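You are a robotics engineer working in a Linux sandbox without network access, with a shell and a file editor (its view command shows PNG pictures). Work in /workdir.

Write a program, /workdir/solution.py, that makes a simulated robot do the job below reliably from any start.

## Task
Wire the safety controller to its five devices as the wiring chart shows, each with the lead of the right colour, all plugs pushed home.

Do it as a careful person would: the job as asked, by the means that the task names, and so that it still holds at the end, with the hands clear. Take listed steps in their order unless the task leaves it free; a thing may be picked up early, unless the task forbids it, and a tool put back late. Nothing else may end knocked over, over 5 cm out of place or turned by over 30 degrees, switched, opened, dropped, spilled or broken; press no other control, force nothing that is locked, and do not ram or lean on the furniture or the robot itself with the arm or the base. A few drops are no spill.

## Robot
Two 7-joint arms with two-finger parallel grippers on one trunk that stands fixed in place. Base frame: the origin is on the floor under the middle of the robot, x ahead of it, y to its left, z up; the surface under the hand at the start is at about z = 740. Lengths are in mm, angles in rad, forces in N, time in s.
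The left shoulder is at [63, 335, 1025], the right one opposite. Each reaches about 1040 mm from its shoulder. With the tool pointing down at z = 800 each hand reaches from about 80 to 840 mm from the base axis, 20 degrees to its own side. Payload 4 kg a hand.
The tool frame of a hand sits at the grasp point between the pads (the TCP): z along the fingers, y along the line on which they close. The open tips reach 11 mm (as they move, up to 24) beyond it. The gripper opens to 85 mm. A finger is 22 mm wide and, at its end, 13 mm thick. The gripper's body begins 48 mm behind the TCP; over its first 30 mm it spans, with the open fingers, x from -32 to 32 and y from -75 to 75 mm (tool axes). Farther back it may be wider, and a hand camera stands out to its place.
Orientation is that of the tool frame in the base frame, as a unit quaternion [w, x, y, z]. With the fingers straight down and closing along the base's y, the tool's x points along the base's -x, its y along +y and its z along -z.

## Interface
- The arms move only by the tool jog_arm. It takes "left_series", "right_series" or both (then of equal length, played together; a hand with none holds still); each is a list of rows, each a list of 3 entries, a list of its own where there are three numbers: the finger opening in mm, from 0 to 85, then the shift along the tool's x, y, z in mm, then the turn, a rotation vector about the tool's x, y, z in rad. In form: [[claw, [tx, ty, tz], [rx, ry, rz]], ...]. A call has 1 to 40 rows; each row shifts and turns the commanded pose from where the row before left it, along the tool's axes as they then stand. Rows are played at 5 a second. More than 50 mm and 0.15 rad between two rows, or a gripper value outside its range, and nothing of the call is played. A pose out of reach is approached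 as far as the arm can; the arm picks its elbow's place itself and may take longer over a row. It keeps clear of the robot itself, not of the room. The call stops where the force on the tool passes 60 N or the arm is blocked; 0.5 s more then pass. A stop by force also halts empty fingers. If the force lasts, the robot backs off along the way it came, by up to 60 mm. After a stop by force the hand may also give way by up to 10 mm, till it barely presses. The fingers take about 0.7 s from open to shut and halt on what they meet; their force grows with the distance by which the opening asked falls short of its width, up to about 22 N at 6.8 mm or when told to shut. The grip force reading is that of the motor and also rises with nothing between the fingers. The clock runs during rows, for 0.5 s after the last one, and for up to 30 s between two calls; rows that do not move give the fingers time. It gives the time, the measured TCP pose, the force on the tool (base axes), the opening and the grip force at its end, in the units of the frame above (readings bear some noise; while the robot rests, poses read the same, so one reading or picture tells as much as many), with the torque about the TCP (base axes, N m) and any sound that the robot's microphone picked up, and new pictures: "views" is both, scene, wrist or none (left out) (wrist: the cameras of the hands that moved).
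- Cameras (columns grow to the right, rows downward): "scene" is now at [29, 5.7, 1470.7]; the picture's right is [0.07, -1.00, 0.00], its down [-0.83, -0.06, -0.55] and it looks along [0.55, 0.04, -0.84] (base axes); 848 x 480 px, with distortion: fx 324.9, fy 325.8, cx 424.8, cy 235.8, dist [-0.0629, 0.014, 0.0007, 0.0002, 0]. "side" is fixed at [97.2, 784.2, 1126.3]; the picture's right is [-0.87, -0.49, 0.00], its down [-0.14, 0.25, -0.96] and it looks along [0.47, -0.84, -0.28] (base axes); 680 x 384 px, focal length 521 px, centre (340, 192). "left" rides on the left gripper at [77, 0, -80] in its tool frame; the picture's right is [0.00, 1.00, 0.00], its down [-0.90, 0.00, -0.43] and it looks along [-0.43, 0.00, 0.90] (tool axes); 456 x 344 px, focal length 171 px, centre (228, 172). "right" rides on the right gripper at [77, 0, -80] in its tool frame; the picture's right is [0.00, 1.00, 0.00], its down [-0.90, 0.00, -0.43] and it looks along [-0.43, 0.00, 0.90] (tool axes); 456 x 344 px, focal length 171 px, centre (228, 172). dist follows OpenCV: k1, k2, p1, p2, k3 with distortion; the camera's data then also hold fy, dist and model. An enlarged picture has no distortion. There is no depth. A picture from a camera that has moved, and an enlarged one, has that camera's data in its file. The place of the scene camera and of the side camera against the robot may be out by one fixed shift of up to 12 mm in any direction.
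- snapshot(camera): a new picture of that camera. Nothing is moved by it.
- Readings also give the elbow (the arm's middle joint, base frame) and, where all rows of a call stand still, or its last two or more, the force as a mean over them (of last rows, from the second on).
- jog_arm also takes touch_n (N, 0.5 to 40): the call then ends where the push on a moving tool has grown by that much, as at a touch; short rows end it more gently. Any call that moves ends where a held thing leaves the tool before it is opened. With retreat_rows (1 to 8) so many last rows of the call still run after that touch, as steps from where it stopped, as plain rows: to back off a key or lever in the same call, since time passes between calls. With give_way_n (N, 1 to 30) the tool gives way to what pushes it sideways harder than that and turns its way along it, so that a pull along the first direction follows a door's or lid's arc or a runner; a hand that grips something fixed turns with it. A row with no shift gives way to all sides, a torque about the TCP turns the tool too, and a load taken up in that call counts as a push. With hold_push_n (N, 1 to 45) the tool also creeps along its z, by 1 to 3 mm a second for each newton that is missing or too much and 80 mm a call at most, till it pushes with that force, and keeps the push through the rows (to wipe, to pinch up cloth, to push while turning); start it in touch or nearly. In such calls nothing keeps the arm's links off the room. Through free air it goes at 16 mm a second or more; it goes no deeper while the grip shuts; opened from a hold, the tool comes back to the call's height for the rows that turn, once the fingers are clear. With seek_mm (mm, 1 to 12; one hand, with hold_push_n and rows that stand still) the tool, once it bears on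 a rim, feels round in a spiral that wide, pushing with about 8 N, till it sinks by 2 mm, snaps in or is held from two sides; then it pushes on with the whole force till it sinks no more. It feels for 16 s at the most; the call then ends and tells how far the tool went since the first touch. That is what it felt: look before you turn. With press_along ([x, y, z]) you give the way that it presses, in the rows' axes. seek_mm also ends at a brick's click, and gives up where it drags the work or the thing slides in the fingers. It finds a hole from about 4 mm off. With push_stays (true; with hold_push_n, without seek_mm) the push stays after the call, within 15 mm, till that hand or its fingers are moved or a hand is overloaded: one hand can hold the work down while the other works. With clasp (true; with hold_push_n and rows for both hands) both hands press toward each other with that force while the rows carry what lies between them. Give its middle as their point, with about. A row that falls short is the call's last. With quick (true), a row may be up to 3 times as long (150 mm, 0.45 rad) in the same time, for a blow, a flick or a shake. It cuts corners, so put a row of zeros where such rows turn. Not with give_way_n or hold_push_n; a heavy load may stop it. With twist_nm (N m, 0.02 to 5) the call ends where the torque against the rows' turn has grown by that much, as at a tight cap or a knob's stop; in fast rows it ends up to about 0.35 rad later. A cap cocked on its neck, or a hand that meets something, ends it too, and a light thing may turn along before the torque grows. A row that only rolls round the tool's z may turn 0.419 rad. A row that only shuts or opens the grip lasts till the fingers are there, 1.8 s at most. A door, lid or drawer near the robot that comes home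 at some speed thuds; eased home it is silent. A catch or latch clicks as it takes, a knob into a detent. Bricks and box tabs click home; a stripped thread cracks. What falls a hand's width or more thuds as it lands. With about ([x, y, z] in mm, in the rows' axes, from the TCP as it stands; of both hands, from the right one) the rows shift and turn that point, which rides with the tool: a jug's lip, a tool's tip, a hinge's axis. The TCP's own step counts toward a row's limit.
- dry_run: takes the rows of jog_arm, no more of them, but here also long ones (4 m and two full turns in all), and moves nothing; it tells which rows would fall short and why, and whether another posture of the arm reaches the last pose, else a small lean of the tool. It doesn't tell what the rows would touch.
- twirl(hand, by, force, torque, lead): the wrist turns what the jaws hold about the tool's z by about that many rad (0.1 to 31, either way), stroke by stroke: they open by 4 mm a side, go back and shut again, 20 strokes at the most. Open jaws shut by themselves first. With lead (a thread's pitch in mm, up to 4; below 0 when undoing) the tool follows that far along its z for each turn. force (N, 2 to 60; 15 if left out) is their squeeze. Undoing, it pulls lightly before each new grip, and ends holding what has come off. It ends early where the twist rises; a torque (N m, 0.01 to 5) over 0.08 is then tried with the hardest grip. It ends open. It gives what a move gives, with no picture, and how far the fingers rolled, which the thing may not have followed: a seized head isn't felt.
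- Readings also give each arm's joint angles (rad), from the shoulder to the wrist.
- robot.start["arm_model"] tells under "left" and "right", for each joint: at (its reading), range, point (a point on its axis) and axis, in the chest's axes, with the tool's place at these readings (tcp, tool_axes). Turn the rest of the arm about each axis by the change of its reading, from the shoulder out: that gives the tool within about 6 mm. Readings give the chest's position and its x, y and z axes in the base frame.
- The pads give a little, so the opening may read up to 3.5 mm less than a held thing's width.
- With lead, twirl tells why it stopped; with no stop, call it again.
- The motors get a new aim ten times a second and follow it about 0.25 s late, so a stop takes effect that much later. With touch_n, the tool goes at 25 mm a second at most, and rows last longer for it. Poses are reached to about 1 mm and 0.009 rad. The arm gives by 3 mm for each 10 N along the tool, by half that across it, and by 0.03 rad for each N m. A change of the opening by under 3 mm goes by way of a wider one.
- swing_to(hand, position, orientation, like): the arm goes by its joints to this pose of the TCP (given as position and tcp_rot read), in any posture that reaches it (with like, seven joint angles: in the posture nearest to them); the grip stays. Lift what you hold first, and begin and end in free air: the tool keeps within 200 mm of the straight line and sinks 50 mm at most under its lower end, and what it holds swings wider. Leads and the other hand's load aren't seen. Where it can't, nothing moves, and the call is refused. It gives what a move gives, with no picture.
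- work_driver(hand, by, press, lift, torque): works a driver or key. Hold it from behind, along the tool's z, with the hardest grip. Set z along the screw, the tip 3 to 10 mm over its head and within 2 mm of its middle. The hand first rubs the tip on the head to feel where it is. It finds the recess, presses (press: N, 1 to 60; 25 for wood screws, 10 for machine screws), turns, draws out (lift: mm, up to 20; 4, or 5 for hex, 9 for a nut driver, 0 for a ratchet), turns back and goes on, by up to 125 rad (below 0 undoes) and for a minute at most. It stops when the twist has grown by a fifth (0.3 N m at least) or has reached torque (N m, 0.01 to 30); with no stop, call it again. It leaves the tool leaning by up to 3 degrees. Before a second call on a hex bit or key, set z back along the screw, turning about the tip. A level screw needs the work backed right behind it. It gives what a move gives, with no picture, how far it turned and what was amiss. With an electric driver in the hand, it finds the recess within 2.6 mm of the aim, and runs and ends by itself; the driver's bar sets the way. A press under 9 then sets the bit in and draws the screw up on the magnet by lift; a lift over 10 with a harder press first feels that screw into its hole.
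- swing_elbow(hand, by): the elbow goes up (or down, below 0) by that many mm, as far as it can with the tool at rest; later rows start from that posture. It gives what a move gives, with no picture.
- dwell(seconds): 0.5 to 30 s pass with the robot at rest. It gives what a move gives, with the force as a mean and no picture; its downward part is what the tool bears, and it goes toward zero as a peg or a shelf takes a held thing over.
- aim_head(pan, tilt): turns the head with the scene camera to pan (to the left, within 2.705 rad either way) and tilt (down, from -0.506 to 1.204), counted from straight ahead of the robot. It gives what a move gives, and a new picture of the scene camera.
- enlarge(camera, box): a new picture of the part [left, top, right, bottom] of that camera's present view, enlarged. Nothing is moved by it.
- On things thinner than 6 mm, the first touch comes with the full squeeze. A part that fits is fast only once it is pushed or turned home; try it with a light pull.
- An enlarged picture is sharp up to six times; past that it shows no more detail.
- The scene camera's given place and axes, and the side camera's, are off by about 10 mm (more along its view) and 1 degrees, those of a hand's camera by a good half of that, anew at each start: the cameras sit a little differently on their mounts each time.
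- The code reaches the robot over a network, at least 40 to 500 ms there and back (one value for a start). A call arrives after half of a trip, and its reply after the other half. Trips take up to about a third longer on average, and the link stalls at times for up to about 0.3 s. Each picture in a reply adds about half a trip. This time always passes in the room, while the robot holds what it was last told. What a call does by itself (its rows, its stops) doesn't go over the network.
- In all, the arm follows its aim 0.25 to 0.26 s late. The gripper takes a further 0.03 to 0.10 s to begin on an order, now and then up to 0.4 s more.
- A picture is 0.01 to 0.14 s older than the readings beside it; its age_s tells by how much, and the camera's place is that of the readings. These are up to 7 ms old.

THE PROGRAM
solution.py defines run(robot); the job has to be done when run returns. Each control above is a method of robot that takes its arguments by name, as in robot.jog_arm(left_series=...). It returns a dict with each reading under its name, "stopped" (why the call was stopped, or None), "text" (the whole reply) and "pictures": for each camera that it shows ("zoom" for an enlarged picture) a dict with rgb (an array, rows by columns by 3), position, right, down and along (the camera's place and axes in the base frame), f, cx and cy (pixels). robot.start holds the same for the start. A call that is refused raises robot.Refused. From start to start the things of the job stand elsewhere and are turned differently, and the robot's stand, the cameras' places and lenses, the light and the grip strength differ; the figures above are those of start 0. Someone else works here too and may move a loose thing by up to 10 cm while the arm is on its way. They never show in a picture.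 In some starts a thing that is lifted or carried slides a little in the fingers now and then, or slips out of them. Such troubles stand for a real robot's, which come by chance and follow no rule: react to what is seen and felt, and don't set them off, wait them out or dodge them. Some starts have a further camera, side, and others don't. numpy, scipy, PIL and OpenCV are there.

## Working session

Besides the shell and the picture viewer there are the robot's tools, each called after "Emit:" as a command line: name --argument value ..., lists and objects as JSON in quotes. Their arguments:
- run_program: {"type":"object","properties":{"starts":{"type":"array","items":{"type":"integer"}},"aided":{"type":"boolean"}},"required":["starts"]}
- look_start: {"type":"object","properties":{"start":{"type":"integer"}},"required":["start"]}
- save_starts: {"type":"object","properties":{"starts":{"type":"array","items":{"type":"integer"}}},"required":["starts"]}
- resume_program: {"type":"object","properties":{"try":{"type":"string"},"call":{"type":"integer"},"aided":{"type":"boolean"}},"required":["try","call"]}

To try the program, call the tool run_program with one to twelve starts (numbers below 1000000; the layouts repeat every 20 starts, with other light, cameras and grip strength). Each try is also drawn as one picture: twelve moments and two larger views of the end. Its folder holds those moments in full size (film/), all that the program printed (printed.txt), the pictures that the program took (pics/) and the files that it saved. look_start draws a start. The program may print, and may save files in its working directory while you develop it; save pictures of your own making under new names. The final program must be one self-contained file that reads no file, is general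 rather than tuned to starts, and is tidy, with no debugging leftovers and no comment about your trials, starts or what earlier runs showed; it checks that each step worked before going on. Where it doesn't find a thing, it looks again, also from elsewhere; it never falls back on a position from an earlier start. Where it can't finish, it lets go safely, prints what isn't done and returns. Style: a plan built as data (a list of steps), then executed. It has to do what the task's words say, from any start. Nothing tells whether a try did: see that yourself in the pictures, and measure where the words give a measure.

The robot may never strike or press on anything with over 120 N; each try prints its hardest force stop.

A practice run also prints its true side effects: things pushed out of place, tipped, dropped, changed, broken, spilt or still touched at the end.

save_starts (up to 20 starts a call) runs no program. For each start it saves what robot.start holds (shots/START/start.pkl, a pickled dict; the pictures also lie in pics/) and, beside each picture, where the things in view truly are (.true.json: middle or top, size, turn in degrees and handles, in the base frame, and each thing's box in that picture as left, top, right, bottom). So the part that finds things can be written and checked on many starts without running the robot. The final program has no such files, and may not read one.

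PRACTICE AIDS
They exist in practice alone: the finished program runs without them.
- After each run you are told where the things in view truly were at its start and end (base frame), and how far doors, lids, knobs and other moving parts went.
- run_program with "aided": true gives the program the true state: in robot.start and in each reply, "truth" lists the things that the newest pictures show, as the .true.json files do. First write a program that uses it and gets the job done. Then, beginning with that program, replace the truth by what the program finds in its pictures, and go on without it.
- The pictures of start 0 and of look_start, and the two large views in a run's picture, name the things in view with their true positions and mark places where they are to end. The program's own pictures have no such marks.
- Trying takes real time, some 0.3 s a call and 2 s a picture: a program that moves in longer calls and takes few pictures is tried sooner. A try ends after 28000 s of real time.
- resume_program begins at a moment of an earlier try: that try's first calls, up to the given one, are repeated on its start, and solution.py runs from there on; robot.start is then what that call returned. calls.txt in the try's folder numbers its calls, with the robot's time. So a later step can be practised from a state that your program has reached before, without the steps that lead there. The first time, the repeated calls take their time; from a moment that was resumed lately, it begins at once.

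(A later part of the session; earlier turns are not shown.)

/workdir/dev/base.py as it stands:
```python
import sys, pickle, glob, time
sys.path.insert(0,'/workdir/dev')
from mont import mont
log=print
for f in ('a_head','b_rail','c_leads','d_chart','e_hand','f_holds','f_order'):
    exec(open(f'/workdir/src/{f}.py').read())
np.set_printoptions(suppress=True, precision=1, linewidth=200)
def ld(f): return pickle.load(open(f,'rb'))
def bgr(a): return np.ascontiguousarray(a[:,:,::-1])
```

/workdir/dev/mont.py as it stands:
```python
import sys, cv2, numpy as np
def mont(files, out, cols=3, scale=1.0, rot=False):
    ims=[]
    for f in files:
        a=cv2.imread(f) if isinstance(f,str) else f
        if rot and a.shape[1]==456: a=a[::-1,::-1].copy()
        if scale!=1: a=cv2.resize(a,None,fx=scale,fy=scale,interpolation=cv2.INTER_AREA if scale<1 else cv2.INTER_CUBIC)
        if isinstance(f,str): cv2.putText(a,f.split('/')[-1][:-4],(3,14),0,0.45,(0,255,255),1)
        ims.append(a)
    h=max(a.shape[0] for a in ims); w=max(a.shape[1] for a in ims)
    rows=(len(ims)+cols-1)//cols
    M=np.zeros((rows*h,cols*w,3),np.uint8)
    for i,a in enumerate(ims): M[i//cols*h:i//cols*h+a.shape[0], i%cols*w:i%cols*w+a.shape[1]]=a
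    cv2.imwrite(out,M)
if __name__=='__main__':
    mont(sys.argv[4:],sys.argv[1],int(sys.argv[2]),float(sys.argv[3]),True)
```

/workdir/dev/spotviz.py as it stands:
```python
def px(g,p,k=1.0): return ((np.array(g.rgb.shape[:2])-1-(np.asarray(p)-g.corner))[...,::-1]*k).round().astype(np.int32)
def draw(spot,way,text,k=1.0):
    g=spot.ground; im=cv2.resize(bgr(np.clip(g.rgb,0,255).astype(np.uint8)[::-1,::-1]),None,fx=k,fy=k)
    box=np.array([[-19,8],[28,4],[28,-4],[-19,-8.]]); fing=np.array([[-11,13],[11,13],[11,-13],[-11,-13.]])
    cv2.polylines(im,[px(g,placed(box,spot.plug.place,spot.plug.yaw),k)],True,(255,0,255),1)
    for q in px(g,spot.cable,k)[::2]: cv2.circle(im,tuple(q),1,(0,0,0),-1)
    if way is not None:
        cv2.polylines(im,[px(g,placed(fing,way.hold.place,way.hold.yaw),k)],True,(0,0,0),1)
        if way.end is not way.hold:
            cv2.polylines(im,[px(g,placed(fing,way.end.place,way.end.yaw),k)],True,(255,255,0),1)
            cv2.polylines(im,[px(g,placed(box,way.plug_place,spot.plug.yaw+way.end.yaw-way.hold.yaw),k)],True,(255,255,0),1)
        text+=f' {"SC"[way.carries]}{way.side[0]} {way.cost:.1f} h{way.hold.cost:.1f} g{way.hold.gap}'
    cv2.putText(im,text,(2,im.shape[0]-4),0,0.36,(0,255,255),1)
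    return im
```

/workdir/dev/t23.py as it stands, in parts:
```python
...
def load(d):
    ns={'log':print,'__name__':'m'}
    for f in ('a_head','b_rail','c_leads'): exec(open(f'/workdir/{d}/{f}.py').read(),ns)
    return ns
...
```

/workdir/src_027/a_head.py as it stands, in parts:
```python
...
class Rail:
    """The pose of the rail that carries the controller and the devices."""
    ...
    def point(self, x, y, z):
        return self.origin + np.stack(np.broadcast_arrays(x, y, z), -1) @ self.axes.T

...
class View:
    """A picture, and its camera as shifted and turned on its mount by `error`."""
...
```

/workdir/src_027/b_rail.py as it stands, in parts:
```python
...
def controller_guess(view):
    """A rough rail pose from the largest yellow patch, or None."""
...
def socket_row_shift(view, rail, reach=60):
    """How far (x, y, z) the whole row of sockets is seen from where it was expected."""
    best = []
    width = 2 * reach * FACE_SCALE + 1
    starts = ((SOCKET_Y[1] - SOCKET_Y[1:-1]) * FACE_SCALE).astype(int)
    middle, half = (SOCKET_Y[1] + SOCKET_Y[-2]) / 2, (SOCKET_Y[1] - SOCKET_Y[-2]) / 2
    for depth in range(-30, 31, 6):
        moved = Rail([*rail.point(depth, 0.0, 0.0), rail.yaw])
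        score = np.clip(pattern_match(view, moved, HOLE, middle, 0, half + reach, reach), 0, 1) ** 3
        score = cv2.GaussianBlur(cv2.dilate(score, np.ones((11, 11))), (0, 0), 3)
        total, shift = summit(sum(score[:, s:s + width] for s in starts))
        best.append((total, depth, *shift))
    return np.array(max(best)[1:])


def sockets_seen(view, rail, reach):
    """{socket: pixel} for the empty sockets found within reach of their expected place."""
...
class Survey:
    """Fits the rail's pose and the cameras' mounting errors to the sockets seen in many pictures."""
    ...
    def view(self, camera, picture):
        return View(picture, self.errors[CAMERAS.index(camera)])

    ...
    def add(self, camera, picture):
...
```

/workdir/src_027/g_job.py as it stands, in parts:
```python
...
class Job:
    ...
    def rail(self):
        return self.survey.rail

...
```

```bash
cd /workdir && cat src/e_hand.py src/f_holds.py src/f_order.py; cat dev/devlog.py dev/sm.sh dev/lg.sh
```

```text
# ---------------------------------------------------------------- the hands

ELBOW_OUT = [-0.9, 0.6, -1.5, 1.7, 0.6, 1.45, 2.3]
PARK = np.array([330.0, 460.0, 1080.0])
OPEN = 85.0
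SHOULDER = np.array([63.0, 335.0, 1025.0])
WRIST_BEHIND_TCP = 310.0
WRIST_REACH = 722.0
FINGER_TIP = 24.0
FINGER_HALF_WIDTH = 11.0
# The gripper along the tool's z: z, extent on the camera's side, extent on the other side, half its span.
HULL = np.array([(-140, 100, 48, 76), (-62, 100, 38, 76), (-48, 34, 34, 72), (-32, 20, 20, 49),
                 (-15, 14, 14, 35), (FINGER_TIP, 11, 11, 26)])


def leeway(side, points, yaw, pitch):
    """By how many mm an arm can do better than put its tool there; below zero it can't."""
    yaw = yaw * SIDES[side] + 0 * points[..., 0]
    offset = points * [1, SIDES[side], 1] - SHOULDER
    fingers = np.stack([np.sin(pitch) * np.cos(yaw), np.sin(pitch) * np.sin(yaw), 0 * yaw - np.cos(pitch)], -1)
    inmost = np.maximum(-1.0, np.arctan2(offset[..., 1], offset[..., 0]) - 0.7)
    return np.minimum(WRIST_REACH - np.linalg.norm(offset - WRIST_BEHIND_TCP * fingers, axis=-1),
                      150 * np.minimum(yaw - inmost, 2.9 - yaw))


def clashes(position, axes, solids, margin=4.0):
    """Whether any of the solid points lies within the gripper."""
    x, y, z = ((solids - position) @ axes).T
    behind, ahead, span = (np.interp(z, HULL[:, 0], extent) + margin for extent in HULL[:, 1:].T)
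    return bool(((z < FINGER_TIP) & (x < behind) & (-x < ahead) & (np.abs(y) < span)).any())


class Hand:
    """One arm. `aim` and `aim_axes` are where its tool would rest with no load on it."""

    def __init__(self, robot, side):
        self.robot, self.side = robot, side
        self.reply = robot.start
        self.aim, self.aim_axes = self.position, self.axes
        self.opening = min(self.width, OPEN)
        self.parked = False

    @property
    def position(self):
        return np.array(self.reply[f"{self.side}_position"], float)

    @property
    def axes(self):
        return Rotation.from_quat(np.roll(self.reply[f"{self.side}_tcp_rot"], -1)).as_matrix()

    @property
    def width(self):
        return self.reply[f"{self.side}_width"]

    @property
    def force(self):
        return np.array(self.reply[f"{self.side}_ft_force"], float)

    def rows(self, path, step, turn_step):
        """Rows that lead from the present aim through the poses of the path."""
        rows, position, axes = [], self.aim, self.aim_axes
        for goal, goal_axes in path:
            shift, spin = goal - position, turn_between(axes, goal_axes)
            count = int(np.ceil(max(1, np.linalg.norm(shift) / step, np.linalg.norm(spin) / turn_step)))
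            for i in range(count):
                now = axes @ turn(spin * i / count)
                rows.append([float(self.opening), (now.T @ shift / count).tolist(), (spin / count).tolist()])
            position, axes = goal, goal_axes
        return rows

    def still(self, count):
        return [[float(self.opening), [0.0] * 3, [0.0] * 3]] * count

    def reaches(self, path):
        rows = self.rows(path, 150, 0.8)[:40]
        text = self.robot.dry_run(**{f"{self.side}_series": rows})["text"]
        log('  dry', self.side, text[:150])  # DEV
        return text.startswith("every")

    def play(self, rows, **options):
        """Plays rows; returns why they were stopped, or None."""
        self.parked = False
        for first in range(0, len(rows), 40):
            self.reply = self.robot.jog_arm(**{f"{self.side}_series": rows[first:first + 40]}, **options)
            log('     ', self.side, 't', self.reply['clock'], 'p', self.position, 'F', self.reply[self.side + '_ft_force'], 'w', self.width, self.reply['stopped'], [l for l in self.reply['text'].split('\n') if l.startswith('heard')], options.get('touch_n', ''))  # DEV
            if self.reply["stopped"]:
                self.aim, self.aim_axes = self.position, self.axes
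                return self.reply["stopped"]
        return None

    def follow(self, path, step=40, rest=0, **options):
        rows = self.rows(path, step, min(0.12, step / 150)) + self.still(rest)
        self.aim, self.aim_axes = path[-1]
        return self.play(rows, **options)

    def move(self, position, axes=None, **options):
        return self.follow([(position, self.aim_axes if axes is None else axes)], **options)

    def travel(self, position, axes=None, **options):
        """A move through free air that has to arrive."""
        for _ in range(3):
            stopped = self.move(position, axes, **options)
            if not stopped:
                return
            if "left the tool" not in stopped:
                break
        raise Trouble(f"the {self.side} hand was stopped: {stopped}")

    def grip(self, opening):
        self.opening = opening
        self.play(self.still(4))

    def press(self, way, force, rows, **options):
        """Plays rows while pushing that way; returns whether a plug was heard to snap in."""
        self.play(rows, hold_push_n=force, press_along=(self.aim_axes.T @ way).tolist(), **options)
        self.aim, self.aim_axes = self.position, self.axes
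        return any(line.startswith("heard") and "snap" in line for line in self.reply["text"].splitlines())

    def withdraw(self, opening, way, distance):
        """Lets go and backs off, giving slack to any cable that rides on the fingers; ends with them shut and empty."""
        goal = self.aim + distance * way
        for _ in range(6):
            if self.opening != opening:
                self.grip(opening)
            stopped = self.move(goal, step=15, rest=3, touch_n=3)
            pull = self.force * [1, 1, 0]
            if stopped or np.linalg.norm(self.force) > 2.2:
                before = self.aim
                self.move(before + 30 * pull / max(np.linalg.norm(pull), 1.5), step=10, touch_n=5)
                goal = goal + self.aim - before
                continue
            self.grip(0.0)
            if self.width < 1.0:
                return
            opening, goal = opening + 8, goal + 20 * way
        raise Trouble(f"a cable clings to the {self.side} hand")

    def park(self):
        """Takes the hand out of the head's view, with the elbow out so that the wrist can turn both ways."""
        if self.parked:
            return
        position, axes = PARK * [1, SIDES[self.side], 1], tool_axes(0.2 * SIDES[self.side], 0.0)
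        self.travel(position, axes)
        orientation = np.roll(Rotation.from_matrix(axes).as_quat(), 1)
        try:
            self.reply = self.robot.swing_to(hand=self.side, position=position.tolist(),
                                             orientation=orientation.tolist(), like=ELBOW_OUT)
        except self.robot.Refused:
            self.aim, self.aim_axes = self.position, self.axes
        self.parked = True


# ---------------------------------------------------------------- where to take hold

# How a part of a lead is gripped: the tool's pitch, the opening, the tips' height while still shut, the widths held.
Grip = namedtuple("Grip", "pitch opening entry widths")
BY_PLUG = Grip(0.25, 26.0, 18.5, (14.0, 18.0))
BY_CABLE = Grip(0.05, 16.0, 11.0, (1.5, 7.5))

Hold = namedtuple("Hold", "cost grip place yaw gap")
# A hand takes hold and draws the lead along the table to `end`; then it carries the plug on or lets go.
Way = namedtuple("Way", "cost side hold end plug_place carries")

# Discs that have to be free: along, across, radius.
OVER_PLUG = np.array([(-38, 0, 6), (-28, 0, 8), (-18, 0, 12), (-8, 0, 16), (0, 0, 16), (10, 0, 12), (24, 0, 8)], float)
ON_PLUG = np.array([(s, 0, 5) for s in range(-26, 27, 4)], float)
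SHUT_FINGERS = np.array([(-3, 0, 15), (3, 0, 15)], float)
CARRY_HEIGHTS = (120.0, 160.0)
LOW_CARRY = 90.0


def open_fingers(grip):
    return np.array([(s, side * (grip.opening / 2 + 6.5), 8) for s in (-5, 5) for side in (-1, 1)])


def tool_pose(rail, hold):
    """Where the tool stands to grip there, with the finger tips hold.gap above the table."""
    axes, pitch = tool_axes(rail.yaw + hold.yaw, hold.grip.pitch), hold.grip.pitch
    depth = FINGER_TIP - (PLUG_HALF - hold.gap - FINGER_HALF_WIDTH * np.sin(pitch)) / np.cos(pitch)
    return rail.point(*hold.place, LYING) - depth * axes[:, 2], axes


def carrying_leeway(rail, side, place, yaw, goal):
    """An arm's leeway for lifting a plug that lies so and taking it to the goal."""
    lifted = rail.point(place[..., 0] - 15, place[..., 1], 80.0)
    seated = rail.point(SEATED_AT, goal.y, 20.0)
    return np.minimum(leeway(side, lifted, rail.yaw + yaw, BY_PLUG.pitch),
                      leeway(side, seated, rail.yaw, BY_PLUG.pitch))


class Spot:
    """A loose plug seen from above, and the room that everything else leaves around it."""

    def __init__(self, ground, plug, rail, seated, failures):
        self.ground, self.plug, self.rail, self.failures = ground, plug, rail, failures
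        self.cable = ground.trace(plug, 190.0)
        own = self._body(plug, 23) | ground.stroke(self.cable, 11)
        there = {name: cv2.morphologyEx((share > 0.5).astype(np.uint8), cv2.MORPH_OPEN, disc(3)) > 0
                 for name, share in ground.cable.items()}
        for other in ground.plugs("white"):
            there["white"] |= self._body(other, 16) & (other.score > 0.5)
        there["white"] &= ~self._body(plug, 23)
        there[plug.colour] &= ~own
        anything = np.any(list(there.values()), axis=0)
        plugs = cv2.morphologyEx(anything.astype(np.uint8), cv2.MORPH_OPEN, disc(13)) > 0
        hanging = np.any([there[name] & (name in seated.values()) for name in there], axis=0)
        self.room, self.room_from_plugs, self.room_from_hanging = (
            cv2.distanceTransform((~taken & ground.seen).astype(np.uint8), cv2.DIST_L2, 5)
            for taken in (anything, plugs, hanging))
        self.threaded = ground.at(self.room_from_hanging, self.cable[:20]).min() < 4
        self.anchors = [(SEATED_AT - NOSE_TIP, SOCKET_Y[k]) for k, name in seated.items() if name == plug.colour]
        self.solids = np.concatenate(
            [rail.corners([-4], np.arange(-370, 300, 15), np.arange(-50, 85, 15))]
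            + [rail.corners([-52, -40, -25, -10], SOCKET_Y[k] + np.array([-6, 6]), [-8, 8]) for k in seated])

    def _body(self, plug, width):
        return self.ground.stroke(placed(np.array([[-20.0, 0], [22, 0]]), plug.place, plug.yaw), width)

    def _crowding(self, room, discs, place, yaw, margin=0.0):
        """How deep anything reaches into the discs."""
        return (discs[:, 2] + margin - self.ground.at(room, placed(discs, place, yaw))).max(-1).clip(0)

    def _tried(self, place):
        return sum(8 * np.exp(-((place - failed) ** 2).sum(-1) / 14 ** 2) for failed in self.failures)

    def _plug_hold(self):
        place, yaw = self.plug.place + GRIP_AT * heading(self.plug.yaw)[:2], self.plug.yaw
        pads = open_fingers(BY_PLUG)
        cost = (2 * self._crowding(self.room_from_hanging, SHUT_FINGERS, place, yaw)
                + 3 * self._crowding(self.room_from_plugs, pads, place, yaw)
                + 2 * self._crowding(self.room, ON_PLUG[3:-5], self.plug.place, yaw))
        gap = 6.5 if self._crowding(self.room, pads, place, yaw) > 0 else 1.5
        return Hold(cost + self._tried(place), BY_PLUG, place, yaw, gap)

    def _cable_holds(self):
        for i in range(3, len(self.cable) - 2, 2):
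            place, (dx, dy) = self.cable[i], self.cable[i - 2] - self.cable[i + 2]
            yaw = np.arctan2(dy, dx)
            cost = (2 * self._crowding(self.room, SHUT_FINGERS, place, yaw)
                    + self._crowding(self.room, open_fingers(BY_CABLE), place, yaw))
            yield Hold(1 + 0.15 * (i - 3) + cost + self._tried(place), BY_CABLE, place, yaw, 0.5)

    def _fits(self, hold):
        return not clashes(*tool_pose(self.rail, hold), self.solids)

    def ways(self, goal, shifts):
        """The ways to get the plug to the goal or to a better place, cheapest first, after so many shifts."""
        body, plug = self._plug_hold(), self.plug
        cost = (body.cost + self._crowding(self.room_from_hanging, OVER_PLUG, plug.place, plug.yaw)
                + self._crowding(self.room, ON_PLUG, plug.place, plug.yaw))
        spare = {side: carrying_leeway(self.rail, side, plug.place, plug.yaw, goal) for side in SIDES}
        ways = [Way(cost + np.exp(-spare[side] / 30), side, body, body, plug.place, True) for side in SIDES
                if spare[side] > -15 and self._fits(body)]
        holds = [body, *self._cable_holds()]
        holds += [hold._replace(yaw=wrapped(hold.yaw + np.pi)) for hold in holds]
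        for (hold, carries), side in product([(body, True)] + [(hold, False) for hold in holds], SIDES):
            if self._leeway(side, hold, hold.place, hold.yaw) > 0 and self._fits(hold):
                ways += self._drawn(hold, side, goal, carries, shifts)
        return sorted(ways, key=lambda way: way.cost)

    def _leeway(self, side, hold, place, yaw):
        return leeway(side, self.rail.point(place[..., 0], place[..., 1], 30.0), self.rail.yaw + yaw, hold.grip.pitch)

    def _drawn(self, hold, side, goal, carries, shifts):
        """The best way to draw the lead from this hold. A lead that is let go springs part of the way back."""
        lever = self.plug.place - hold.place
        slack = max(0.0, np.linalg.norm(lever) - 50) / 100
        spins = np.clip(-self.plug.yaw * np.array([0, 0.5, 1]), -2.0, 2.0) if slack < 0.3 else [0.0]
        moves = np.array(list(product(range(-130, 51, 10), range(-120, 121, 10), spins)))
        step, spin = moves[:, :2], moves[:, 2]
        length = np.linalg.norm(step, axis=1)
        arms = [side] if carries else SIDES

        def plug_place(part):
            return placed(lever[None], hold.place + part * step, part * spin)[:, 0]

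        def awkward(part):
            place, yaw = plug_place(part), self.plug.yaw + part * spin
            spare = np.max([carrying_leeway(self.rail, arm, place, yaw, goal) for arm in arms], 0)
            cost = 0.7 * self._crowding(self.room, OVER_PLUG, place, yaw, 4.0 if carries else 9.0)
            cost += 0.2 * (20 - spare).clip(0, 200) + 30 * (np.abs(yaw) - np.pi / 2).clip(0)
            if not carries:
                x, y = place.T
                cost += 0.15 * (x + 95).clip(0) + 0.3 * (-270 - x).clip(0) + 0.15 * (np.abs(y + 40) - 400).clip(0)
            return cost

        trailing = -heading(np.arctan2(lever[1], lever[0]))[:2]
        astray = np.linalg.norm(step - (step @ trailing).clip(0)[:, None] * trailing, axis=1)
        track = hold.place + np.linspace(0.2, 1, 12)[:, None] * step[:, None]
        clearance = np.minimum.accumulate(self.ground.at(self.room_from_hanging, track), axis=-1)
        cost = (hold.cost + 0.3 * abs(hold.yaw) + 0.015 * length + np.abs(spin)
                + 0.25 * slack * astray + self._tried(plug_place(1.0))
                + 0.5 * (14 - clearance[:, -1]).clip(0) + 0.3 * length * (clearance < 8).mean(-1)
                + 0.5 * (18 - self.ground.at(self.room_from_plugs, track).min(-1)).clip(0))
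        for anchor in self.anchors:
            tether = CABLE_LENGTH + NOSE_TIP - np.linalg.norm(lever) - 90
            cost += 0.5 * (np.linalg.norm(hold.place + step - anchor, axis=1) - tether).clip(0)
        if carries:
            cost += 1 + awkward(1.0)
        else:
            cost += (2 + 2 * shifts + 0.75 * awkward(1.0) + 0.25 * awkward(0.6)
                     + 0.15 * (min(35 + 30 * shifts, 120) - length - 30 * np.abs(spin)).clip(0))
        useful = (length + 50 * np.abs(spin) > 9) & (self._leeway(side, hold, hold.place + step, hold.yaw + spin) > 0)
        for i in np.flatnonzero(useful)[np.argsort(cost[useful])][:20]:
            passed = [hold._replace(place=hold.place + part * step[i], yaw=hold.yaw + part * spin[i]) for part in (1.0, 0.7, 0.35)]
            if all(map(self._fits, passed)):
                return [Way(cost[i], side, hold, passed[0], plug_place(1.0)[i], carries)]
        return []


# ---------------------------------------------------------------- in which order

# Where a plug is to go: into a socket or, with none, onto the table; and whether it is its lead's left plug.
Goal = namedtuple("Goal", "socket y leftmost")
# A loose lead: its plugs' places from the left, points all along it, and its cable as followed from each plug.
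Lying = namedtuple("Lying", "plugs line halves")

# A plug that is carried farther than this from its fellow tows it along.
SPAN = 305.0
PLUG_SPACING = 60.0
# Beyond the ends of the rail there is room for one lead each: the limits for its inner plug.
BAYS = ((310.0, 345.0), (-395.0, -430.0))
BAY_X = -120.0


def places_from_left(plugs):
    return np.array(sorted((plug.place for plug in plugs), key=lambda place: -place[1])).reshape(-1, 2)


def lying(ground, plugs):
    places = places_from_left(plugs)
    halves = [ground.trace(plug, CABLE_LENGTH / 2 + 15) for plug in plugs]
    return Lying(places, np.concatenate([places, *halves]), halves)


def socket_goals(lead, plugs):
    """The left plug goes left and the right one right, so that the lead stays untwisted; the longer way comes first."""
    goals = [Goal(socket, SOCKET_Y[socket], bool(socket == min(lead.sockets))) for socket in sorted(lead.sockets)]
    return goals[::-1] if plugs[:, 1].sum() > SOCKET_Y[list(lead.sockets)].sum() else goals


def bay_goals(inner):
    """The outer plug goes first."""
    return [Goal(None, inner + np.sign(inner) * PLUG_SPACING, bool(inner > 0)), Goal(None, inner, bool(inner < 0))]


def towed(y, carried_to):
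    return np.clip(y, carried_to - SPAN, carried_to + SPAN)


def towing_goal(plugs, goal, finished):
    """How far beyond its goal a plug has to be carried to tow its fellow out from beneath the finished leads."""
    way = 1 if goal.leftmost else -1
    own, fellow = way * plugs[::way, 1]
    spans = [np.sort(way * SOCKET_Y[list(lead.sockets)]) for lead in finished]
    edges = [high for low, high in spans if low - 30 < towed(fellow, way * goal.y) < high + 30]
    if edges and own > max(edges) - 20 and max(edges) + 40 + SPAN < way * goal.y + 125:
        return way * (max(edges) + 40 + SPAN)
    return None


def depth_within(outline, place):
    """How far a place lies inside a closed outline; below zero it lies outside."""
    return cv2.pointPolygonTest(outline.astype(np.float32), tuple(map(float, place)), True)


def finished_shape(lead):
    """Roughly where a lead hangs once both its plugs are in."""
    a, b = SOCKET_Y[list(lead.sockets)]
    bulge = 4 / 3 * np.sqrt(max(205 ** 2 - (a - b) ** 2 / 4, 0.0))
    t = np.linspace(0, 1, 60)
    loop = np.column_stack([SEATED_AT - NOSE_TIP - 3 * bulge * t * (1 - t), a + (b - a) * t * t * (3 - 2 * t)])
    return np.concatenate([[(50, a)], loop, [(50, b)]])


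def cover(first, later, plugs):
    """How badly a finished lead gets in the way of a later one whose plugs lie so."""
    harm, goals = 0.0, socket_goals(later, plugs)
    for goal in goals if len(plugs) else ():
        x, y = plugs[0 if goal.leftmost else -1]
        depth = depth_within(finished_shape(first), (x, y if goal is goals[0] else towed(y, goals[0].y)))
        winds_round = not min(first.sockets) < goal.socket < max(first.sockets)
        harm += max(np.exp(-(depth / 28) ** 2), (depth > 0) * (0.6 + 0.4 * winds_round))
    return harm


class Sorting:
    """Chooses the leads to set aside and the order of wiring, so that no plug has to come from beneath a cable."""

    def __init__(self, leads, loose, ground):
        self.leads, self.loose = leads, loose
        self.beneath = {pair: self._beneath(ground, *pair) for pair in permutations(leads, 2)}

    def _beneath(self, ground, lower, upper):
        """From 0 to 1, how firmly one lead lies beneath another: loops slide apart if they cross far from their plugs."""
        on_top = cv2.dilate(ground.cable[upper.colour], disc(9 if upper.colour == "white" else 1))
        others, firmness = ground.foreign(upper.colour), 0.0
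        for half in self.loose[lower].halves if len(self.loose[upper].plugs) else ():
            points = np.concatenate([np.linspace(a, b, 5, endpoint=False) for a, b in zip(half, half[1:])])
            hidden = (ground.at(on_top, points) > 0.6) & (ground.at(others, points) < 0.3)
            crossings = points[np.convolve(hidden, np.ones(5), "same") >= 3]
            from_plugs = sum(cdist(crossings, self.loose[lead].plugs).min(1) for lead in (lower, upper))
            firmness = np.interp(from_plugs, (190, 380), (1.0, 0.2)).max(initial=firmness)
        return firmness

    def _hook(self, lower, upper, ys):
        """How likely a lead that is taken to these places is to drag along one that lies on it."""
        if not self.beneath[lower, upper]:
            return 0.0
        own, other = self.loose[lower], self.loose[upper]
        loop = cv2.convexHull(own.line.astype(np.float32))
        swept = [own.plugs[:, 1].mean(), *ys]
        crosses = min(swept) - 30 < other.plugs[:, 1].mean() < max(swept) + 30
        caught = max(depth_within(loop, place) for place in other.plugs) > 0
        return self.beneath[lower, upper] * (2.5 if crosses or caught else 0.8)

    def _bay_choices(self, nearest, farthest):
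        """No lead, or any that belongs on this side and can be laid in this bay, with the place for its inner plug."""
        yield {}
        way = np.sign(nearest)
        for lead, own in self.loose.items():
            others = [other for other in self.loose.values() if other is not own]
            plugs = np.concatenate([other.plugs[:, 1] for other in others])
            lines = np.concatenate([other.line[:, 1] for other in others])
            inner = max((way * plugs).max(initial=0) + 60, min((way * lines).max(initial=0) + 45, way * farthest), way * nearest)
            if len(own.plugs) < 2 or way * SOCKET_Y[list(lead.sockets)].sum() < 0 or inner > way * farthest:
                continue
            fellow = own.plugs[-1 if way > 0 else 0, 1]
            landing = towed(fellow, way * (inner + PLUG_SPACING))
            in_the_way = abs(landing - fellow) > 20 and (way * (plugs - landing) > -30) & (way * (plugs - landing) < 45)
            if 30 < inner - way * fellow < SPAN + 90 and not np.any(in_the_way):
                yield {lead: way * inner}

    def _best_order(self, aside):
        def plugs(lead):
            if lead in aside:
                return np.array(sorted(((BAY_X, goal.y) for goal in bay_goals(aside[lead])), reverse=True))
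            return self.loose[lead].plugs

        harms = {(first, later): cover(first, later, plugs(later)) for first, later in permutations(self.leads, 2)}
        for first, later in harms:
            if first not in aside and later not in aside:
                harms[first, later] += self._hook(first, later, SOCKET_Y[list(first.sockets)])
        moving = sum(1.0 + sum(self._hook(lead, other, [y]) for other in self.leads if other is not lead)
                     for lead, y in aside.items())
        return min((moving + sum(harms[pair] for pair in combinations(order, 2)), order) for order in permutations(self.leads))

    def order(self):
        return self._best_order({})[1]

    def aside(self):
        """{lead: the place of its inner plug} for the leads that had better be laid in the bays."""
        choices = [{**left, **right} for left, right in product(*(self._bay_choices(*bay) for bay in BAYS))]
        return min(choices, key=lambda aside: self._best_order(aside)[0])


import pickle
np.set_printoptions(suppress=True, precision=1, linewidth=200)
LOG = open('log.txt', 'w')
COUNT = [0]
def log(*a):
    print(*a, file=LOG, flush=True)
def keep(name, thing):
    if name != 'survey':
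        COUNT[0] += 1; name = f'{name}{COUNT[0]:03d}'; log('  kept', name)
    pickle.dump(thing, open(name + '.pkl', 'wb'))
r=$1; shift
for s in "$@"; do f=runs/${r}_start$s/log.txt; echo -n "$s: "; grep -E '^(order|==|  rock|  trouble|  FAILED|  pressed|  empty|  wider)' $f | awk '/^order aside/{gsub(/[{}:\047]/,""); printf "aside(%s) ",$3 $5; next} /^order/{printf "| "; next} /^==/{k=($3=="None")?"a":$3; printf "%s%s%s ", substr($2,1,1),k,($0~/Shift/)?"~":""; next} /rock/{printf "R"; next} /trouble/{printf "[%s_%s] ",$3,$4; next} {printf "[%s %s %s %s] ",$1,$2,$3,$4}'; grep gaps $f | tail -1 | sed -e 's/np.float64//g' -e 's/[(),{}]//g' -e 's/[0-9]: //g' | tr -d '\n'; grep -o "heard: [^]']*" $f | sort | uniq -c | sed 's/heard: //' | tr -s ' \n' ' '; echo; done
r=$1; shift
for s in "$@"; do echo "--- $s"; grep -E '^(order|==|  depth|  rock|  trouble|  FAILED|  pressed|  empty|  dry (left|right) [^e])' runs/${r}_start$s/log.txt | sed -e 's/array//g' -e "s/[][(),':]//g" | cut -c1-110 | awk '/^==/{printf "\n%s", $0; next} {printf " |%s", $0}' | tr -s ' ' | sed -e 's/| depth [^|]*True/+/' | cut -c1-230; echo; grep gaps runs/${r}_start$s/log.txt | sed -e 's/np.float64//g' -e 's/[(),]//g' -e 's/: /:/g' | grep -v '{}' ; grep -o "heard: [^]]*" runs/${r}_start$s/log.txt | sort | uniq -c | tr -s ' \n' ' '; echo; done
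```

```bash
cd /workdir && bash dev/lg.sh 027 106; grep -n '^rail' runs/027_start106/log.txt; ls runs/027_start106/pics | head -40; cat dev/nv.py
```

```text
--- 106
 | FAILED measure the sockets the views of the sockets dont agree |order aside {white -395}
== white None -170. -165. 0.08 Carry r 0.1 plug 1.5 h160 | dry right right hand would fall short row 5 row 5 joint 7 at its end 1 is at the shoulder; short by 7.0 mm a
== white None -142. -155. 0.97 Carry r 1.2 plug 1.5 h90 |order b7 b5 r2 r1 y0 y3 w6 w9 g4 g8
== blue 7 -118. 62. -0.26 Carry r 0.0 plug 1.5 h120 +
== blue 5 -88. 140. 0.68 Carry r 0.2 plug 6.5 h160 +
== red 2 -78. 180. 1.23 Shift l 3.9 cable42 0.5 -30. -20. 0.00
== red 2 -107. 160. 1.24 Shift l 6.4 cable43 0.5 0. -70. 0.00
== red 2 -107. 89. 1.28 Carry l 0.1 plug 1.5 h120 +
== red 1 -141. 157. 1.04 Carry l 0.0 plug 1.5 h160 +
== yellow 0 -50. 10. 0.04 Shift l 11.3 cable43 0.5 -20. -10. -0.04
== yellow 0 -69. -2. -0.00 Carry l 0.1 plug 1.5 h90 via309 +
== yellow 3 -58. -83. -0.56 Shift l 11.2 cable52 0.5 -10. 30. 0.00
== yellow 3 -54. -114. -1.12 Shift r 10.0 cable92 0.5 -40. 50. 0.00
== yellow 3 -72. -58. -1.09 Shift l 9.9 cable42 0.5 -70. 0. 1.09
== yellow 3 -175. -66. -2.08 Shift r 16.6 cable42 0.5 50. -30. 2.00
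== yellow 3 -88. -90. -1.19 Shift r 30.1 cable82 0.5 0. 20. 0.00 | trouble the fingers closed to 0.0 mm
== yellow 3 -70. -60. -0.33 Carry r 0.0 plug 1.5 h90 | depth 11.5 1.7 2.5 False | rock 0.0 14.8 1.9 0.4 False | rock 0.1 20.3 1.5 -3.9 True
== white 6 -108. -398. -0.57 Carry r 0.0 plug 6.5 h120 | trouble a finger landed on something
== white 6 -106. -397. -0.56 Shift r 4.3 cable52 0.5 -20. 20. 0.28
== white 6 -117. -367. -0.44 Carry r 0.1 plug 1.5 h120 +
== white 9 -148. -431. -1.33 Carry r 0.0 plug 6.5 h160 | trouble a finger landed on something
== white 9 -154. -429. -1.36 Carry r 6.3 plug 6.5 h160 | depth 21.4 0.7 6.5 False | rock 0.0 24.8 0.8 6.6 False | rock 0.1 29.2 1.1 5.7 False | rock 0.1 26.9 0.7 4. False | rock -0.2 31.2 0.7 7. False | rock -0.1 32.7 0.7 8. False
== white 9 -157. -415. -1.54 Carry r 18.4 plug 6.5 h160 | trouble a finger landed on something
== white 9 -159. -427. -1.57 Carry r 15.1 plug 6.5 h160 | depth 18.3 1.1 7.7 False | rock 0.0 20.5 1. 8.4 False | rock 0.1 24.8 0.8 5.9 False | rock 0.1 27.2 0.8 3.1 False | rock -0.2 31.7 0.7 5.9 False | rock -0.1 33.6 1. 7. Fals
== white 9 -157. -411. -1.67 Carry r 27.5 plug 6.5 h160 | trouble a finger landed on something
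== white 9 -158. -417. -1.63 Carry r 24.9 plug 6.5 h160 | trouble a finger landed on something
== white 9 -158. -416. -1.62 Shift r 33.0 cable69 0.5 -30. 20. 0.00
== white 9 -192. -396. -1.72 Carry r 14.6 plug 6.5 h160 | trouble a finger landed on something
== white 9 -185. -398. -1.82 Carry r 6.8 plug 6.5 h160 | trouble a finger landed on something | FAILED plug the white lead into its device the plug could not be brought there
== green 4 -166. -371. -1.10 Shift r 4.4 cable43 0.5 -50. 50. 0.00
== green 4 -225. -340. -1.36 Carry r 0.0 plug 1.5 h120 +
== green 8 -132. -322. -1.38 Shift r 14.1 cable132 0.5 30. 0. 0.00
== green 8 -119. -322. -1.48 Shift r 20.7 cable122 0.5 20. -30. 0.00
== green 8 -107. -349. -1.50 Shift r 29.6 cable142 0.5 20. -20. 0.00
== green 8 -102. -366. -1.53 Carry r 32.1 plug 6.5 h90 | trouble a finger landed on something
== green 8 -104. -359. -1.35 Shift r 35.3 cable52 0.5 -90. 80. 0.00 | trouble the lead caught on something
== green 8 -107. -357. -1.32 Shift r 25.6 cable92 0.5 -100. 50. 0.00
== green 8 -190. -297. -1.43 Carry r 31.0 plug 6.5 h90 30. 0. 0.00 | trouble a finger landed on something
== green 8 -189. -301. -1.38 Carry r 37.2 plug 6.5 h90 30. 0. 0.00 | depth 9.8 0.3 -7.4 False | rock -0.0 15.5 0.2 -8.9 False | rock -0.1 22.4 0.7 -5.6 True |order w9
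== white 9 -68. -305. -1.72 Shift r 15.4 cable142 0.5 -20. 20. 0.00
== white 9 -72. -286. -1.44 Shift r 16.8 cable146 0.5 -20. 20. 0.00
== white 9 -80. -269. -1.20 Shift l 24.4 cable164 0.5 -20. 10. 0.00
== white 9 -131. -236. -1.54 Carry r 0.0 plug 1.5 h90 | depth 13.4 0.1 3.4 False | rock 0.0 16.2 0.4 1.3 False | rock 0.1 22.2 0.4 -2.2 True |order 

  gaps {0:0.0 1:0.0 2:0.0 3:0.5 4:0.5 5:1.0 6:-0.5 7:-0.5 8:1.0}
  gaps {0:0.0 1:0.5 2:0.5 3:1.0 4:0.5 5:0.5 6:-0.5 7:-0.5 8:0.0 9:1.0}
 10 heard: snap' 
14:rail [692.1 -70.4 788.8   0.1] 0.17375699322888294 ['0123456789', '123456789', '345678', '2345679', '123456789', '234579']
31:rail [692.6 -70.1 788.8  -0. ] 0.40358948535495587 ['0123456789', '123456789', '345678', '2345679', '123456789', '234579', '012345678', '123456', '123456', '01234567', '012356', '0123456789', '123478', '23456789', '123456789', '2345689']
000_left.json
000_left.png
000_right.json
000_right.png
000_scene.json
000_scene.png
000_side.json
000_side.png
006_scene.json
006_scene.png
007_zoom.json
007_zoom.png
008_left.json
008_left.png
010_left.json
010_left.png
011_left.json
011_left.png
013_left.json
013_left.png
014_left.json
014_left.png
019_right.json
019_right.png
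021_right.json
021_right.png
023_right.json
023_right.png
024_right.json
024_right.png
026_right.json
026_right.png
035_left.json
035_left.png
036_left.json
036_left.png
038_left.json
038_left.png
039_left.json
039_left.png
# usage: nv.py RUN:n,n,n ... (near numbers; a-b ranges) -> v/a.png
exec(open('/workdir/dev/base.py').read()); exec(open('/workdir/dev/spotviz.py').read())
import os
SOCK=dict(white=(6, 9), red=(1, 2), blue=(5, 7), green=(4, 8), yellow=(0, 3))
def spot_of(r,n):
    s=ld(f'runs/{r}/survey.pkl'); rail=Rail(s['pose']); d=ld(f'runs/{r}/near{n:03d}.pkl')
    v=View(d['pic'],s['errors'][CAMERAS.index(d['side'])]); g=Ground([v],rail,d['xs'],d['ys'])
    ps=[p for p in g.plugs(d['colour'],d['place'],140.) if p.score>0.4 and p.place[0]<-10]
    if not ps: return g,None,d
    p=max(ps,key=lambda p:p.score-np.linalg.norm(p.place-d['place'])/120)
    return g,Spot(g,p,rail,d['seated'],d['failures']),d
if __name__=='__main__':
  ims=[]; T=[]; SH=int(os.environ.get('SH',0))
  for a in sys.argv[1:]:
    r,sel=a.split(':'); ns=[]
    for x in sel.split(','):
        lo,*hi=x.split('-'); ns+=list(range(int(lo),int(hi[0] if hi else lo)+1))
    for n in ns:
        if not os.path.exists(f'runs/{r}/near{n:03d}.pkl'): continue
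        g,spot,d=spot_of(r,n)
        if spot is None: ims.append(bgr(np.clip(g.rgb,0,255).astype(np.uint8)[::-1,::-1])); continue
        k=d.get('socket',[k for k in SOCK[d['colour']] if k not in d['seated']][0])
        t=time.process_time(); ways=spot.ways(Goal(k,SOCKET_Y[k],True),SH); T.append(time.process_time()-t)
        ims.append(draw(spot,min(ways,key=lambda w:w.cost) if ways else None,f'{r[9:]}/{n}',1.3))
  mont(ims,'v/a.png',4); print(np.round(T,1))
```

```bash
cd /workdir && cat dev/base.py | head -40; cat > dev/t30.py <<'EOF'
exec(open('/workdir/dev/base.py').read())
import json,glob
from PIL import Image
def pic(p):
    d=json.load(open(p[:-4]+'.json')); d['rgb']=np.array(Image.open(p).convert('RGB')); return d
r='runs/027_start106/pics/'
print(json.load(open(r+'008_left.json')).keys())
full=pic(r+'006_scene.png'); z=pic(r+'007_zoom.png')
g=controller_guess(View(full)); s=Survey(g); s.add('scene',z); print(g.pose,s.rail.pose)
for n in ('008','010','011','013','014'):
    p=pic(r+n+'_left.png'); v=s.view('left',p)
    sh=socket_row_shift(v,s.rail); rail=Rail([*s.rail.point(*sh),s.rail.yaw]); print(n,sh,list(sockets_seen(v,rail,9)))
EOF
python dev/t30.py
```

```text
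import sys, pickle, glob, time
sys.path.insert(0,'/workdir/dev')
from mont import mont
log=print
for f in ('a_head','b_rail','c_leads','d_chart','e_hand','f_holds','f_order'):
    exec(open(f'/workdir/src/{f}.py').read())
np.set_printoptions(suppress=True, precision=1, linewidth=200)
def ld(f): return pickle.load(open(f,'rb'))
def bgr(a): return np.ascontiguousarray(a[:,:,::-1])
dict_keys(['position', 'right', 'down', 'along', 'f', 'cx', 'cy', 'age_s'])
[680.3 -63.9 790.   -0. ] [725.2 -67.8 789.9  -0. ]
008 [-24.   59.5  -7.6] [4, 5, 6, 7]
010 [-30.   55.6  -3. ] [4, 5, 6, 7]
011 [-30.  -49.9   3.1] [2, 3, 4, 5]
013 [-30.   59.8   2.2] [4, 5, 6, 7]
014 [-30.   53.1   1.5] [4, 5, 6, 7]
```

View /workdir/runs/027_start106/pics/008_left.png

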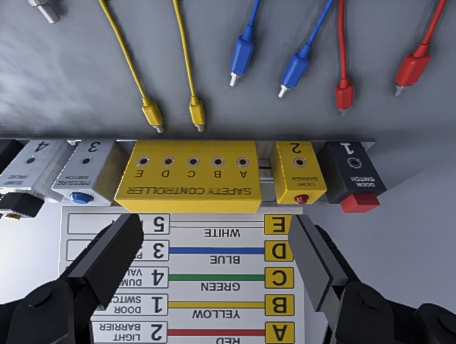

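```bash
cd /workdir && cat > dev/t31.py <<'EOF'
exec(open('/workdir/dev/base.py').read())
from multiprocessing import Pool
def one(f):
    d=ld(f); full=d['full']; z=d['shots'][0][1]
    if d['shots'][0][0]!='scene': return None
    g=controller_guess(View(full)); s=Survey(g); s.add('scene',z)
    if not s.shots: return (f,None)
    first=[len(x[2]) for c in ('left','right') for x in [y for y in d['shots'] if y[0]==c][:1]]
    return f.split('/')[1],(g.pose-d['pose'])*[1,1,1,57],(s.rail.pose-d['pose'])*[1,1,1,57],first
fs={}
for f in sorted(glob.glob('runs/*/survey.pkl')): fs[f.split('start')[1].split('/')[0]]=f
with Pool(4) as p: R=[r for r in p.map(one,list(fs.values())) if r]
print(len(R))
G=np.array([r[1] for r in R]); E=np.array([r[2] for r in R])
print('guess',G.mean(0),G.std(0),np.abs(G).max(0)); print('fit',E.mean(0),E.std(0),np.abs(E).max(0))
print(np.sort(E[:,0])); print(np.sort(G[:,0])); print(np.sort(E[:,1])); print(sorted(min(r[3]) for r in R))
EOF
nproc; python dev/t31.py
```

```text
2
76
guess [-4.7  1.7  0.4 -0.1] [16.4 11.9  0.3  0.6] [40.8 36.7  1.4  2.2]
fit [-0.9  0.2  0.4 -0. ] [12.5  9.4  0.3  0.6] [32.6 26.5  1.4  2. ]
[-28.8 -25.4 -20.2 -19.4 -17.6 -17.4 -17.  -16.  -14.8 -14.4 -13.7 -13.4 -13.  -12.9 -12.6 -12.5 -10.5 -10.4 -10.3 -10.1  -9.5  -9.4  -9.   -8.9  -7.9  -6.7  -5.7  -5.6  -5.4  -4.6  -4.4  -4.   -3.4
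  -2.8  -2.3  -1.9  -1.8  -1.6  -0.1   0.    0.    0.    0.    0.    0.    0.    0.5   0.8   1.5   2.6   2.8   2.9   3.4   3.8   4.4   6.    6.2   6.7   7.2   7.5   7.7   8.1   8.3  10.2  14.2  14.3
  15.1  16.   17.6  18.5  18.7  19.9  20.4  28.4  30.7  32.6]
[-40.8 -40.5 -34.8 -33.4 -31.8 -29.6 -27.6 -26.  -25.7 -24.  -23.5 -21.2 -20.7 -20.6 -19.8 -19.7 -19.4 -18.9 -18.2 -17.8 -17.3 -17.2 -14.  -12.5 -12.4 -12.2 -10.4  -9.3  -8.9  -8.8  -8.1  -7.8  -7.
  -6.9  -6.6  -5.8  -5.1  -3.2  -3.1  -3.   -2.5  -1.9  -1.8  -1.5  -0.6   0.    0.7   0.9   2.8   2.8   3.4   3.8   3.8   4.9   5.4   5.8   5.9   6.6   8.1   8.4   8.7   8.8   9.7  10.4  12.   14.4
  16.1  16.9  17.1  18.7  20.3  21.6  24.1  25.4  28.1  28.4]
[-26.5 -22.4 -21.1 -21.  -16.6 -13.9 -12.3 -10.6 -10.3  -9.7  -9.5  -9.   -8.5  -7.5  -6.1  -6.1  -5.8  -5.8  -5.   -4.8  -4.7  -4.2  -3.1  -2.9  -2.9  -2.7  -2.6  -2.6  -2.3  -1.9  -0.7  -0.6  -0.2
  -0.2   0.    0.    0.    0.    0.    0.    0.    0.8   2.3   2.5   3.1   3.4   3.6   4.    4.1   4.3   4.7   4.8   4.8   5.6   6.    6.1   6.8   6.8   7.    7.    7.2   7.3   8.3   8.5  10.4  11.
  11.2  11.4  11.5  11.9  12.4  13.3  14.7  15.7  16.6  22.8]Traceback (most recent call last):
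  File "/workdir/dev/t31.py", line 16, in <module>
    print(np.sort(E[:,0])); print(np.sort(G[:,0])); print(np.sort(E[:,1])); print(sorted(min(r[3]) for r in R))
                                                                                  ~~~~~~^^^^^^^^^^^^^^^^^^^^^^
  File "/workdir/dev/t31.py", line 16, in <genexpr>
    print(np.sort(E[:,0])); print(np.sort(G[:,0])); print(np.sort(E[:,1])); print(sorted(min(r[3]) for r in R))
                                                                                         ~~~^^^^^^
ValueError: min() iterable argument is empty
```

```bash
cd /workdir && sed -i 's/for depth in range(-30, 31, 6):/for depth in range(-54, 55, 6):/' src/b_rail.py && python dev/t30.py && cat > dev/t32.py <<'EOF'
exec(open('/workdir/dev/base.py').read())
from multiprocessing import Pool
def one(f):
    d=ld(f); full=d['full']; z=d['shots'][0][1]
    if d['shots'][0][0]!='scene': return None
    g=controller_guess(View(full)); s=Survey(g); s.add('scene',z)
    if not s.shots: return (f,None)
    for c in ('left','right'):
        for x in [y for y in d['shots'] if y[0]==c][:1]: s.add(c,x[1])
    return f.split('/')[1],[len(x[2]) for x in s.shots],(s.rail.pose-d['pose'])*[1,1,1,57]
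fs={}
for f in sorted(glob.glob('runs/*/survey.pkl')): fs[f.split('start')[1].split('/')[0]]=f
with Pool(2) as p: R=[r for r in p.map(one,list(fs.values())) if r]
for r in R:
    if len(r[1])<3 or min(r[1])<8 or np.abs(r[2]).max()>4: print(r)
print(len(R))
EOF
time python dev/t32.py
```

```text
dict_keys(['position', 'right', 'down', 'along', 'f', 'cx', 'cy', 'age_s'])
[680.3 -63.9 790.   -0. ] [725.1 -67.8 789.9  -0. ]
008 [-48.   -9.1  10.3] [0, 1, 2, 3, 4, 5, 6, 7, 8]
010 [-48.   -1.   11.6] [1, 2, 3, 4, 5, 6]
011 [-42.  -15.6  12.2] [1, 2, 3, 4, 5, 6]
013 [-48.   -9.8   5.9] [0, 1, 2, 3, 4, 5, 6, 7]
014 [-42.  -10.3  13.5] [0, 1, 2, 3, 4, 5, 6]
('016_start0', [10, 9, 10], array([ 9.6, -3.6,  0.2,  0.2]))
('009_start9', [10, 9, 10], array([ 5.9, -0.2,  0.7, -0.1]))
('009_start2', [10, 10, 10], array([-5.1, -0.9,  0.1, -0.1]))
('009_start4', [10, 10, 10], array([ 7.4, -3.8,  0.4, -0.1]))
('009_start5', [10, 10, 10], array([-5.3,  1.6,  0.7, -0.1]))
('009_start7', [10, 9, 10], array([ 6.4, -0.5,  0.7, -0.1]))
('011_start25', [10, 10, 10], array([4.1, 1.8, 0.5, 0. ]))
('011_start26', [10, 10, 10], array([ 4.1, -1.8,  0.2,  0.3]))
('011_start33', [10, 10, 10], array([-6.1, -1.6,  1. , -0.1]))
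('011_start36', [10, 10, 10], array([5.9, 0.4, 0.1, 0.3]))
('014_start43', [10, 9, 10], array([-1.1,  4. ,  0.3,  0.3]))
('015_start41', [10, 9, 10], array([4.4, 5. , 0.4, 0.5]))
('016_start42', [10, 10, 10], array([1.4, 5. , 0.5, 0.2]))
('015_start44', [10, 10, 10], array([ 0.9, -4.6,  0.3, -0.5]))
('017_start49', [10, 10, 10], array([-6.4, -3.1,  0.3, -0.3]))
('015_start50', [10, 10, 10], array([-4.6, -1. ,  0.6,  0.3]))
('015_start51', [10, 10, 10], array([0.1, 4. , 0.1, 0.1]))
('015_start52', [10, 10, 10], array([-6.2,  0.4,  0.4,  0.2]))
('017_start53', [10, 10, 10], array([-1.5,  4.9,  1.4, -0. ]))
('015_start54', [10, 10, 9], array([-1.4, -5.7,  0.7, -0.5]))
('015_start55', [10, 10, 10], array([3.8, 4.4, 0.5, 0.2]))
('025_start65', [10], array([0., 0., 0., 0.]))
('020_start71', [10, 9, 10], array([ 4.1, -1.3,  0.8, -0.1]))
('025_start60', [10], array([0., 0., 0., 0.]))
('025_start67', [10], array([0., 0., 0., 0.]))
('025_start70', [10], array([0., 0., 0., 0.]))
('025_start75', [10], array([0., 0., 0., 0.]))
('021_start76', [10, 10, 10], array([-4.8, -0.7,  0.4,  0. ]))
('025_start66', [9], array([0., 0., 0., 0.]))
('022_start69', [10, 10, 10], array([6.9, 5.7, 0.6, 0.4]))
('022_start74', [10, 10, 9], array([ 0. , -4.4,  0.3, -0.3]))
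('025_start78', [10], array([0., 0., 0., 0.]))
('022_start80', [10, 10, 10], array([-9.3,  0.3,  0.3, -0.5]))
('022_start84', [10, 10, 10], array([-2.3,  5. ,  0.1,  0.5]))
('024_start89', [10, 9, 10], array([-4.5,  1.4,  0.3, -0.1]))
('027_start108', [9, 10, 10], array([ 0.5, -6.1,  0.4, -0.7]))
('027_start112', [10, 10, 10], array([ 6.4,  0.1,  0.5, -0.2]))
('027_start120', [10, 10, 10], array([-5.1, -2.4,  0.4, -0.2]))
76
real	8m3.842s
user	13m46.493s
sys	1m5.851s
```

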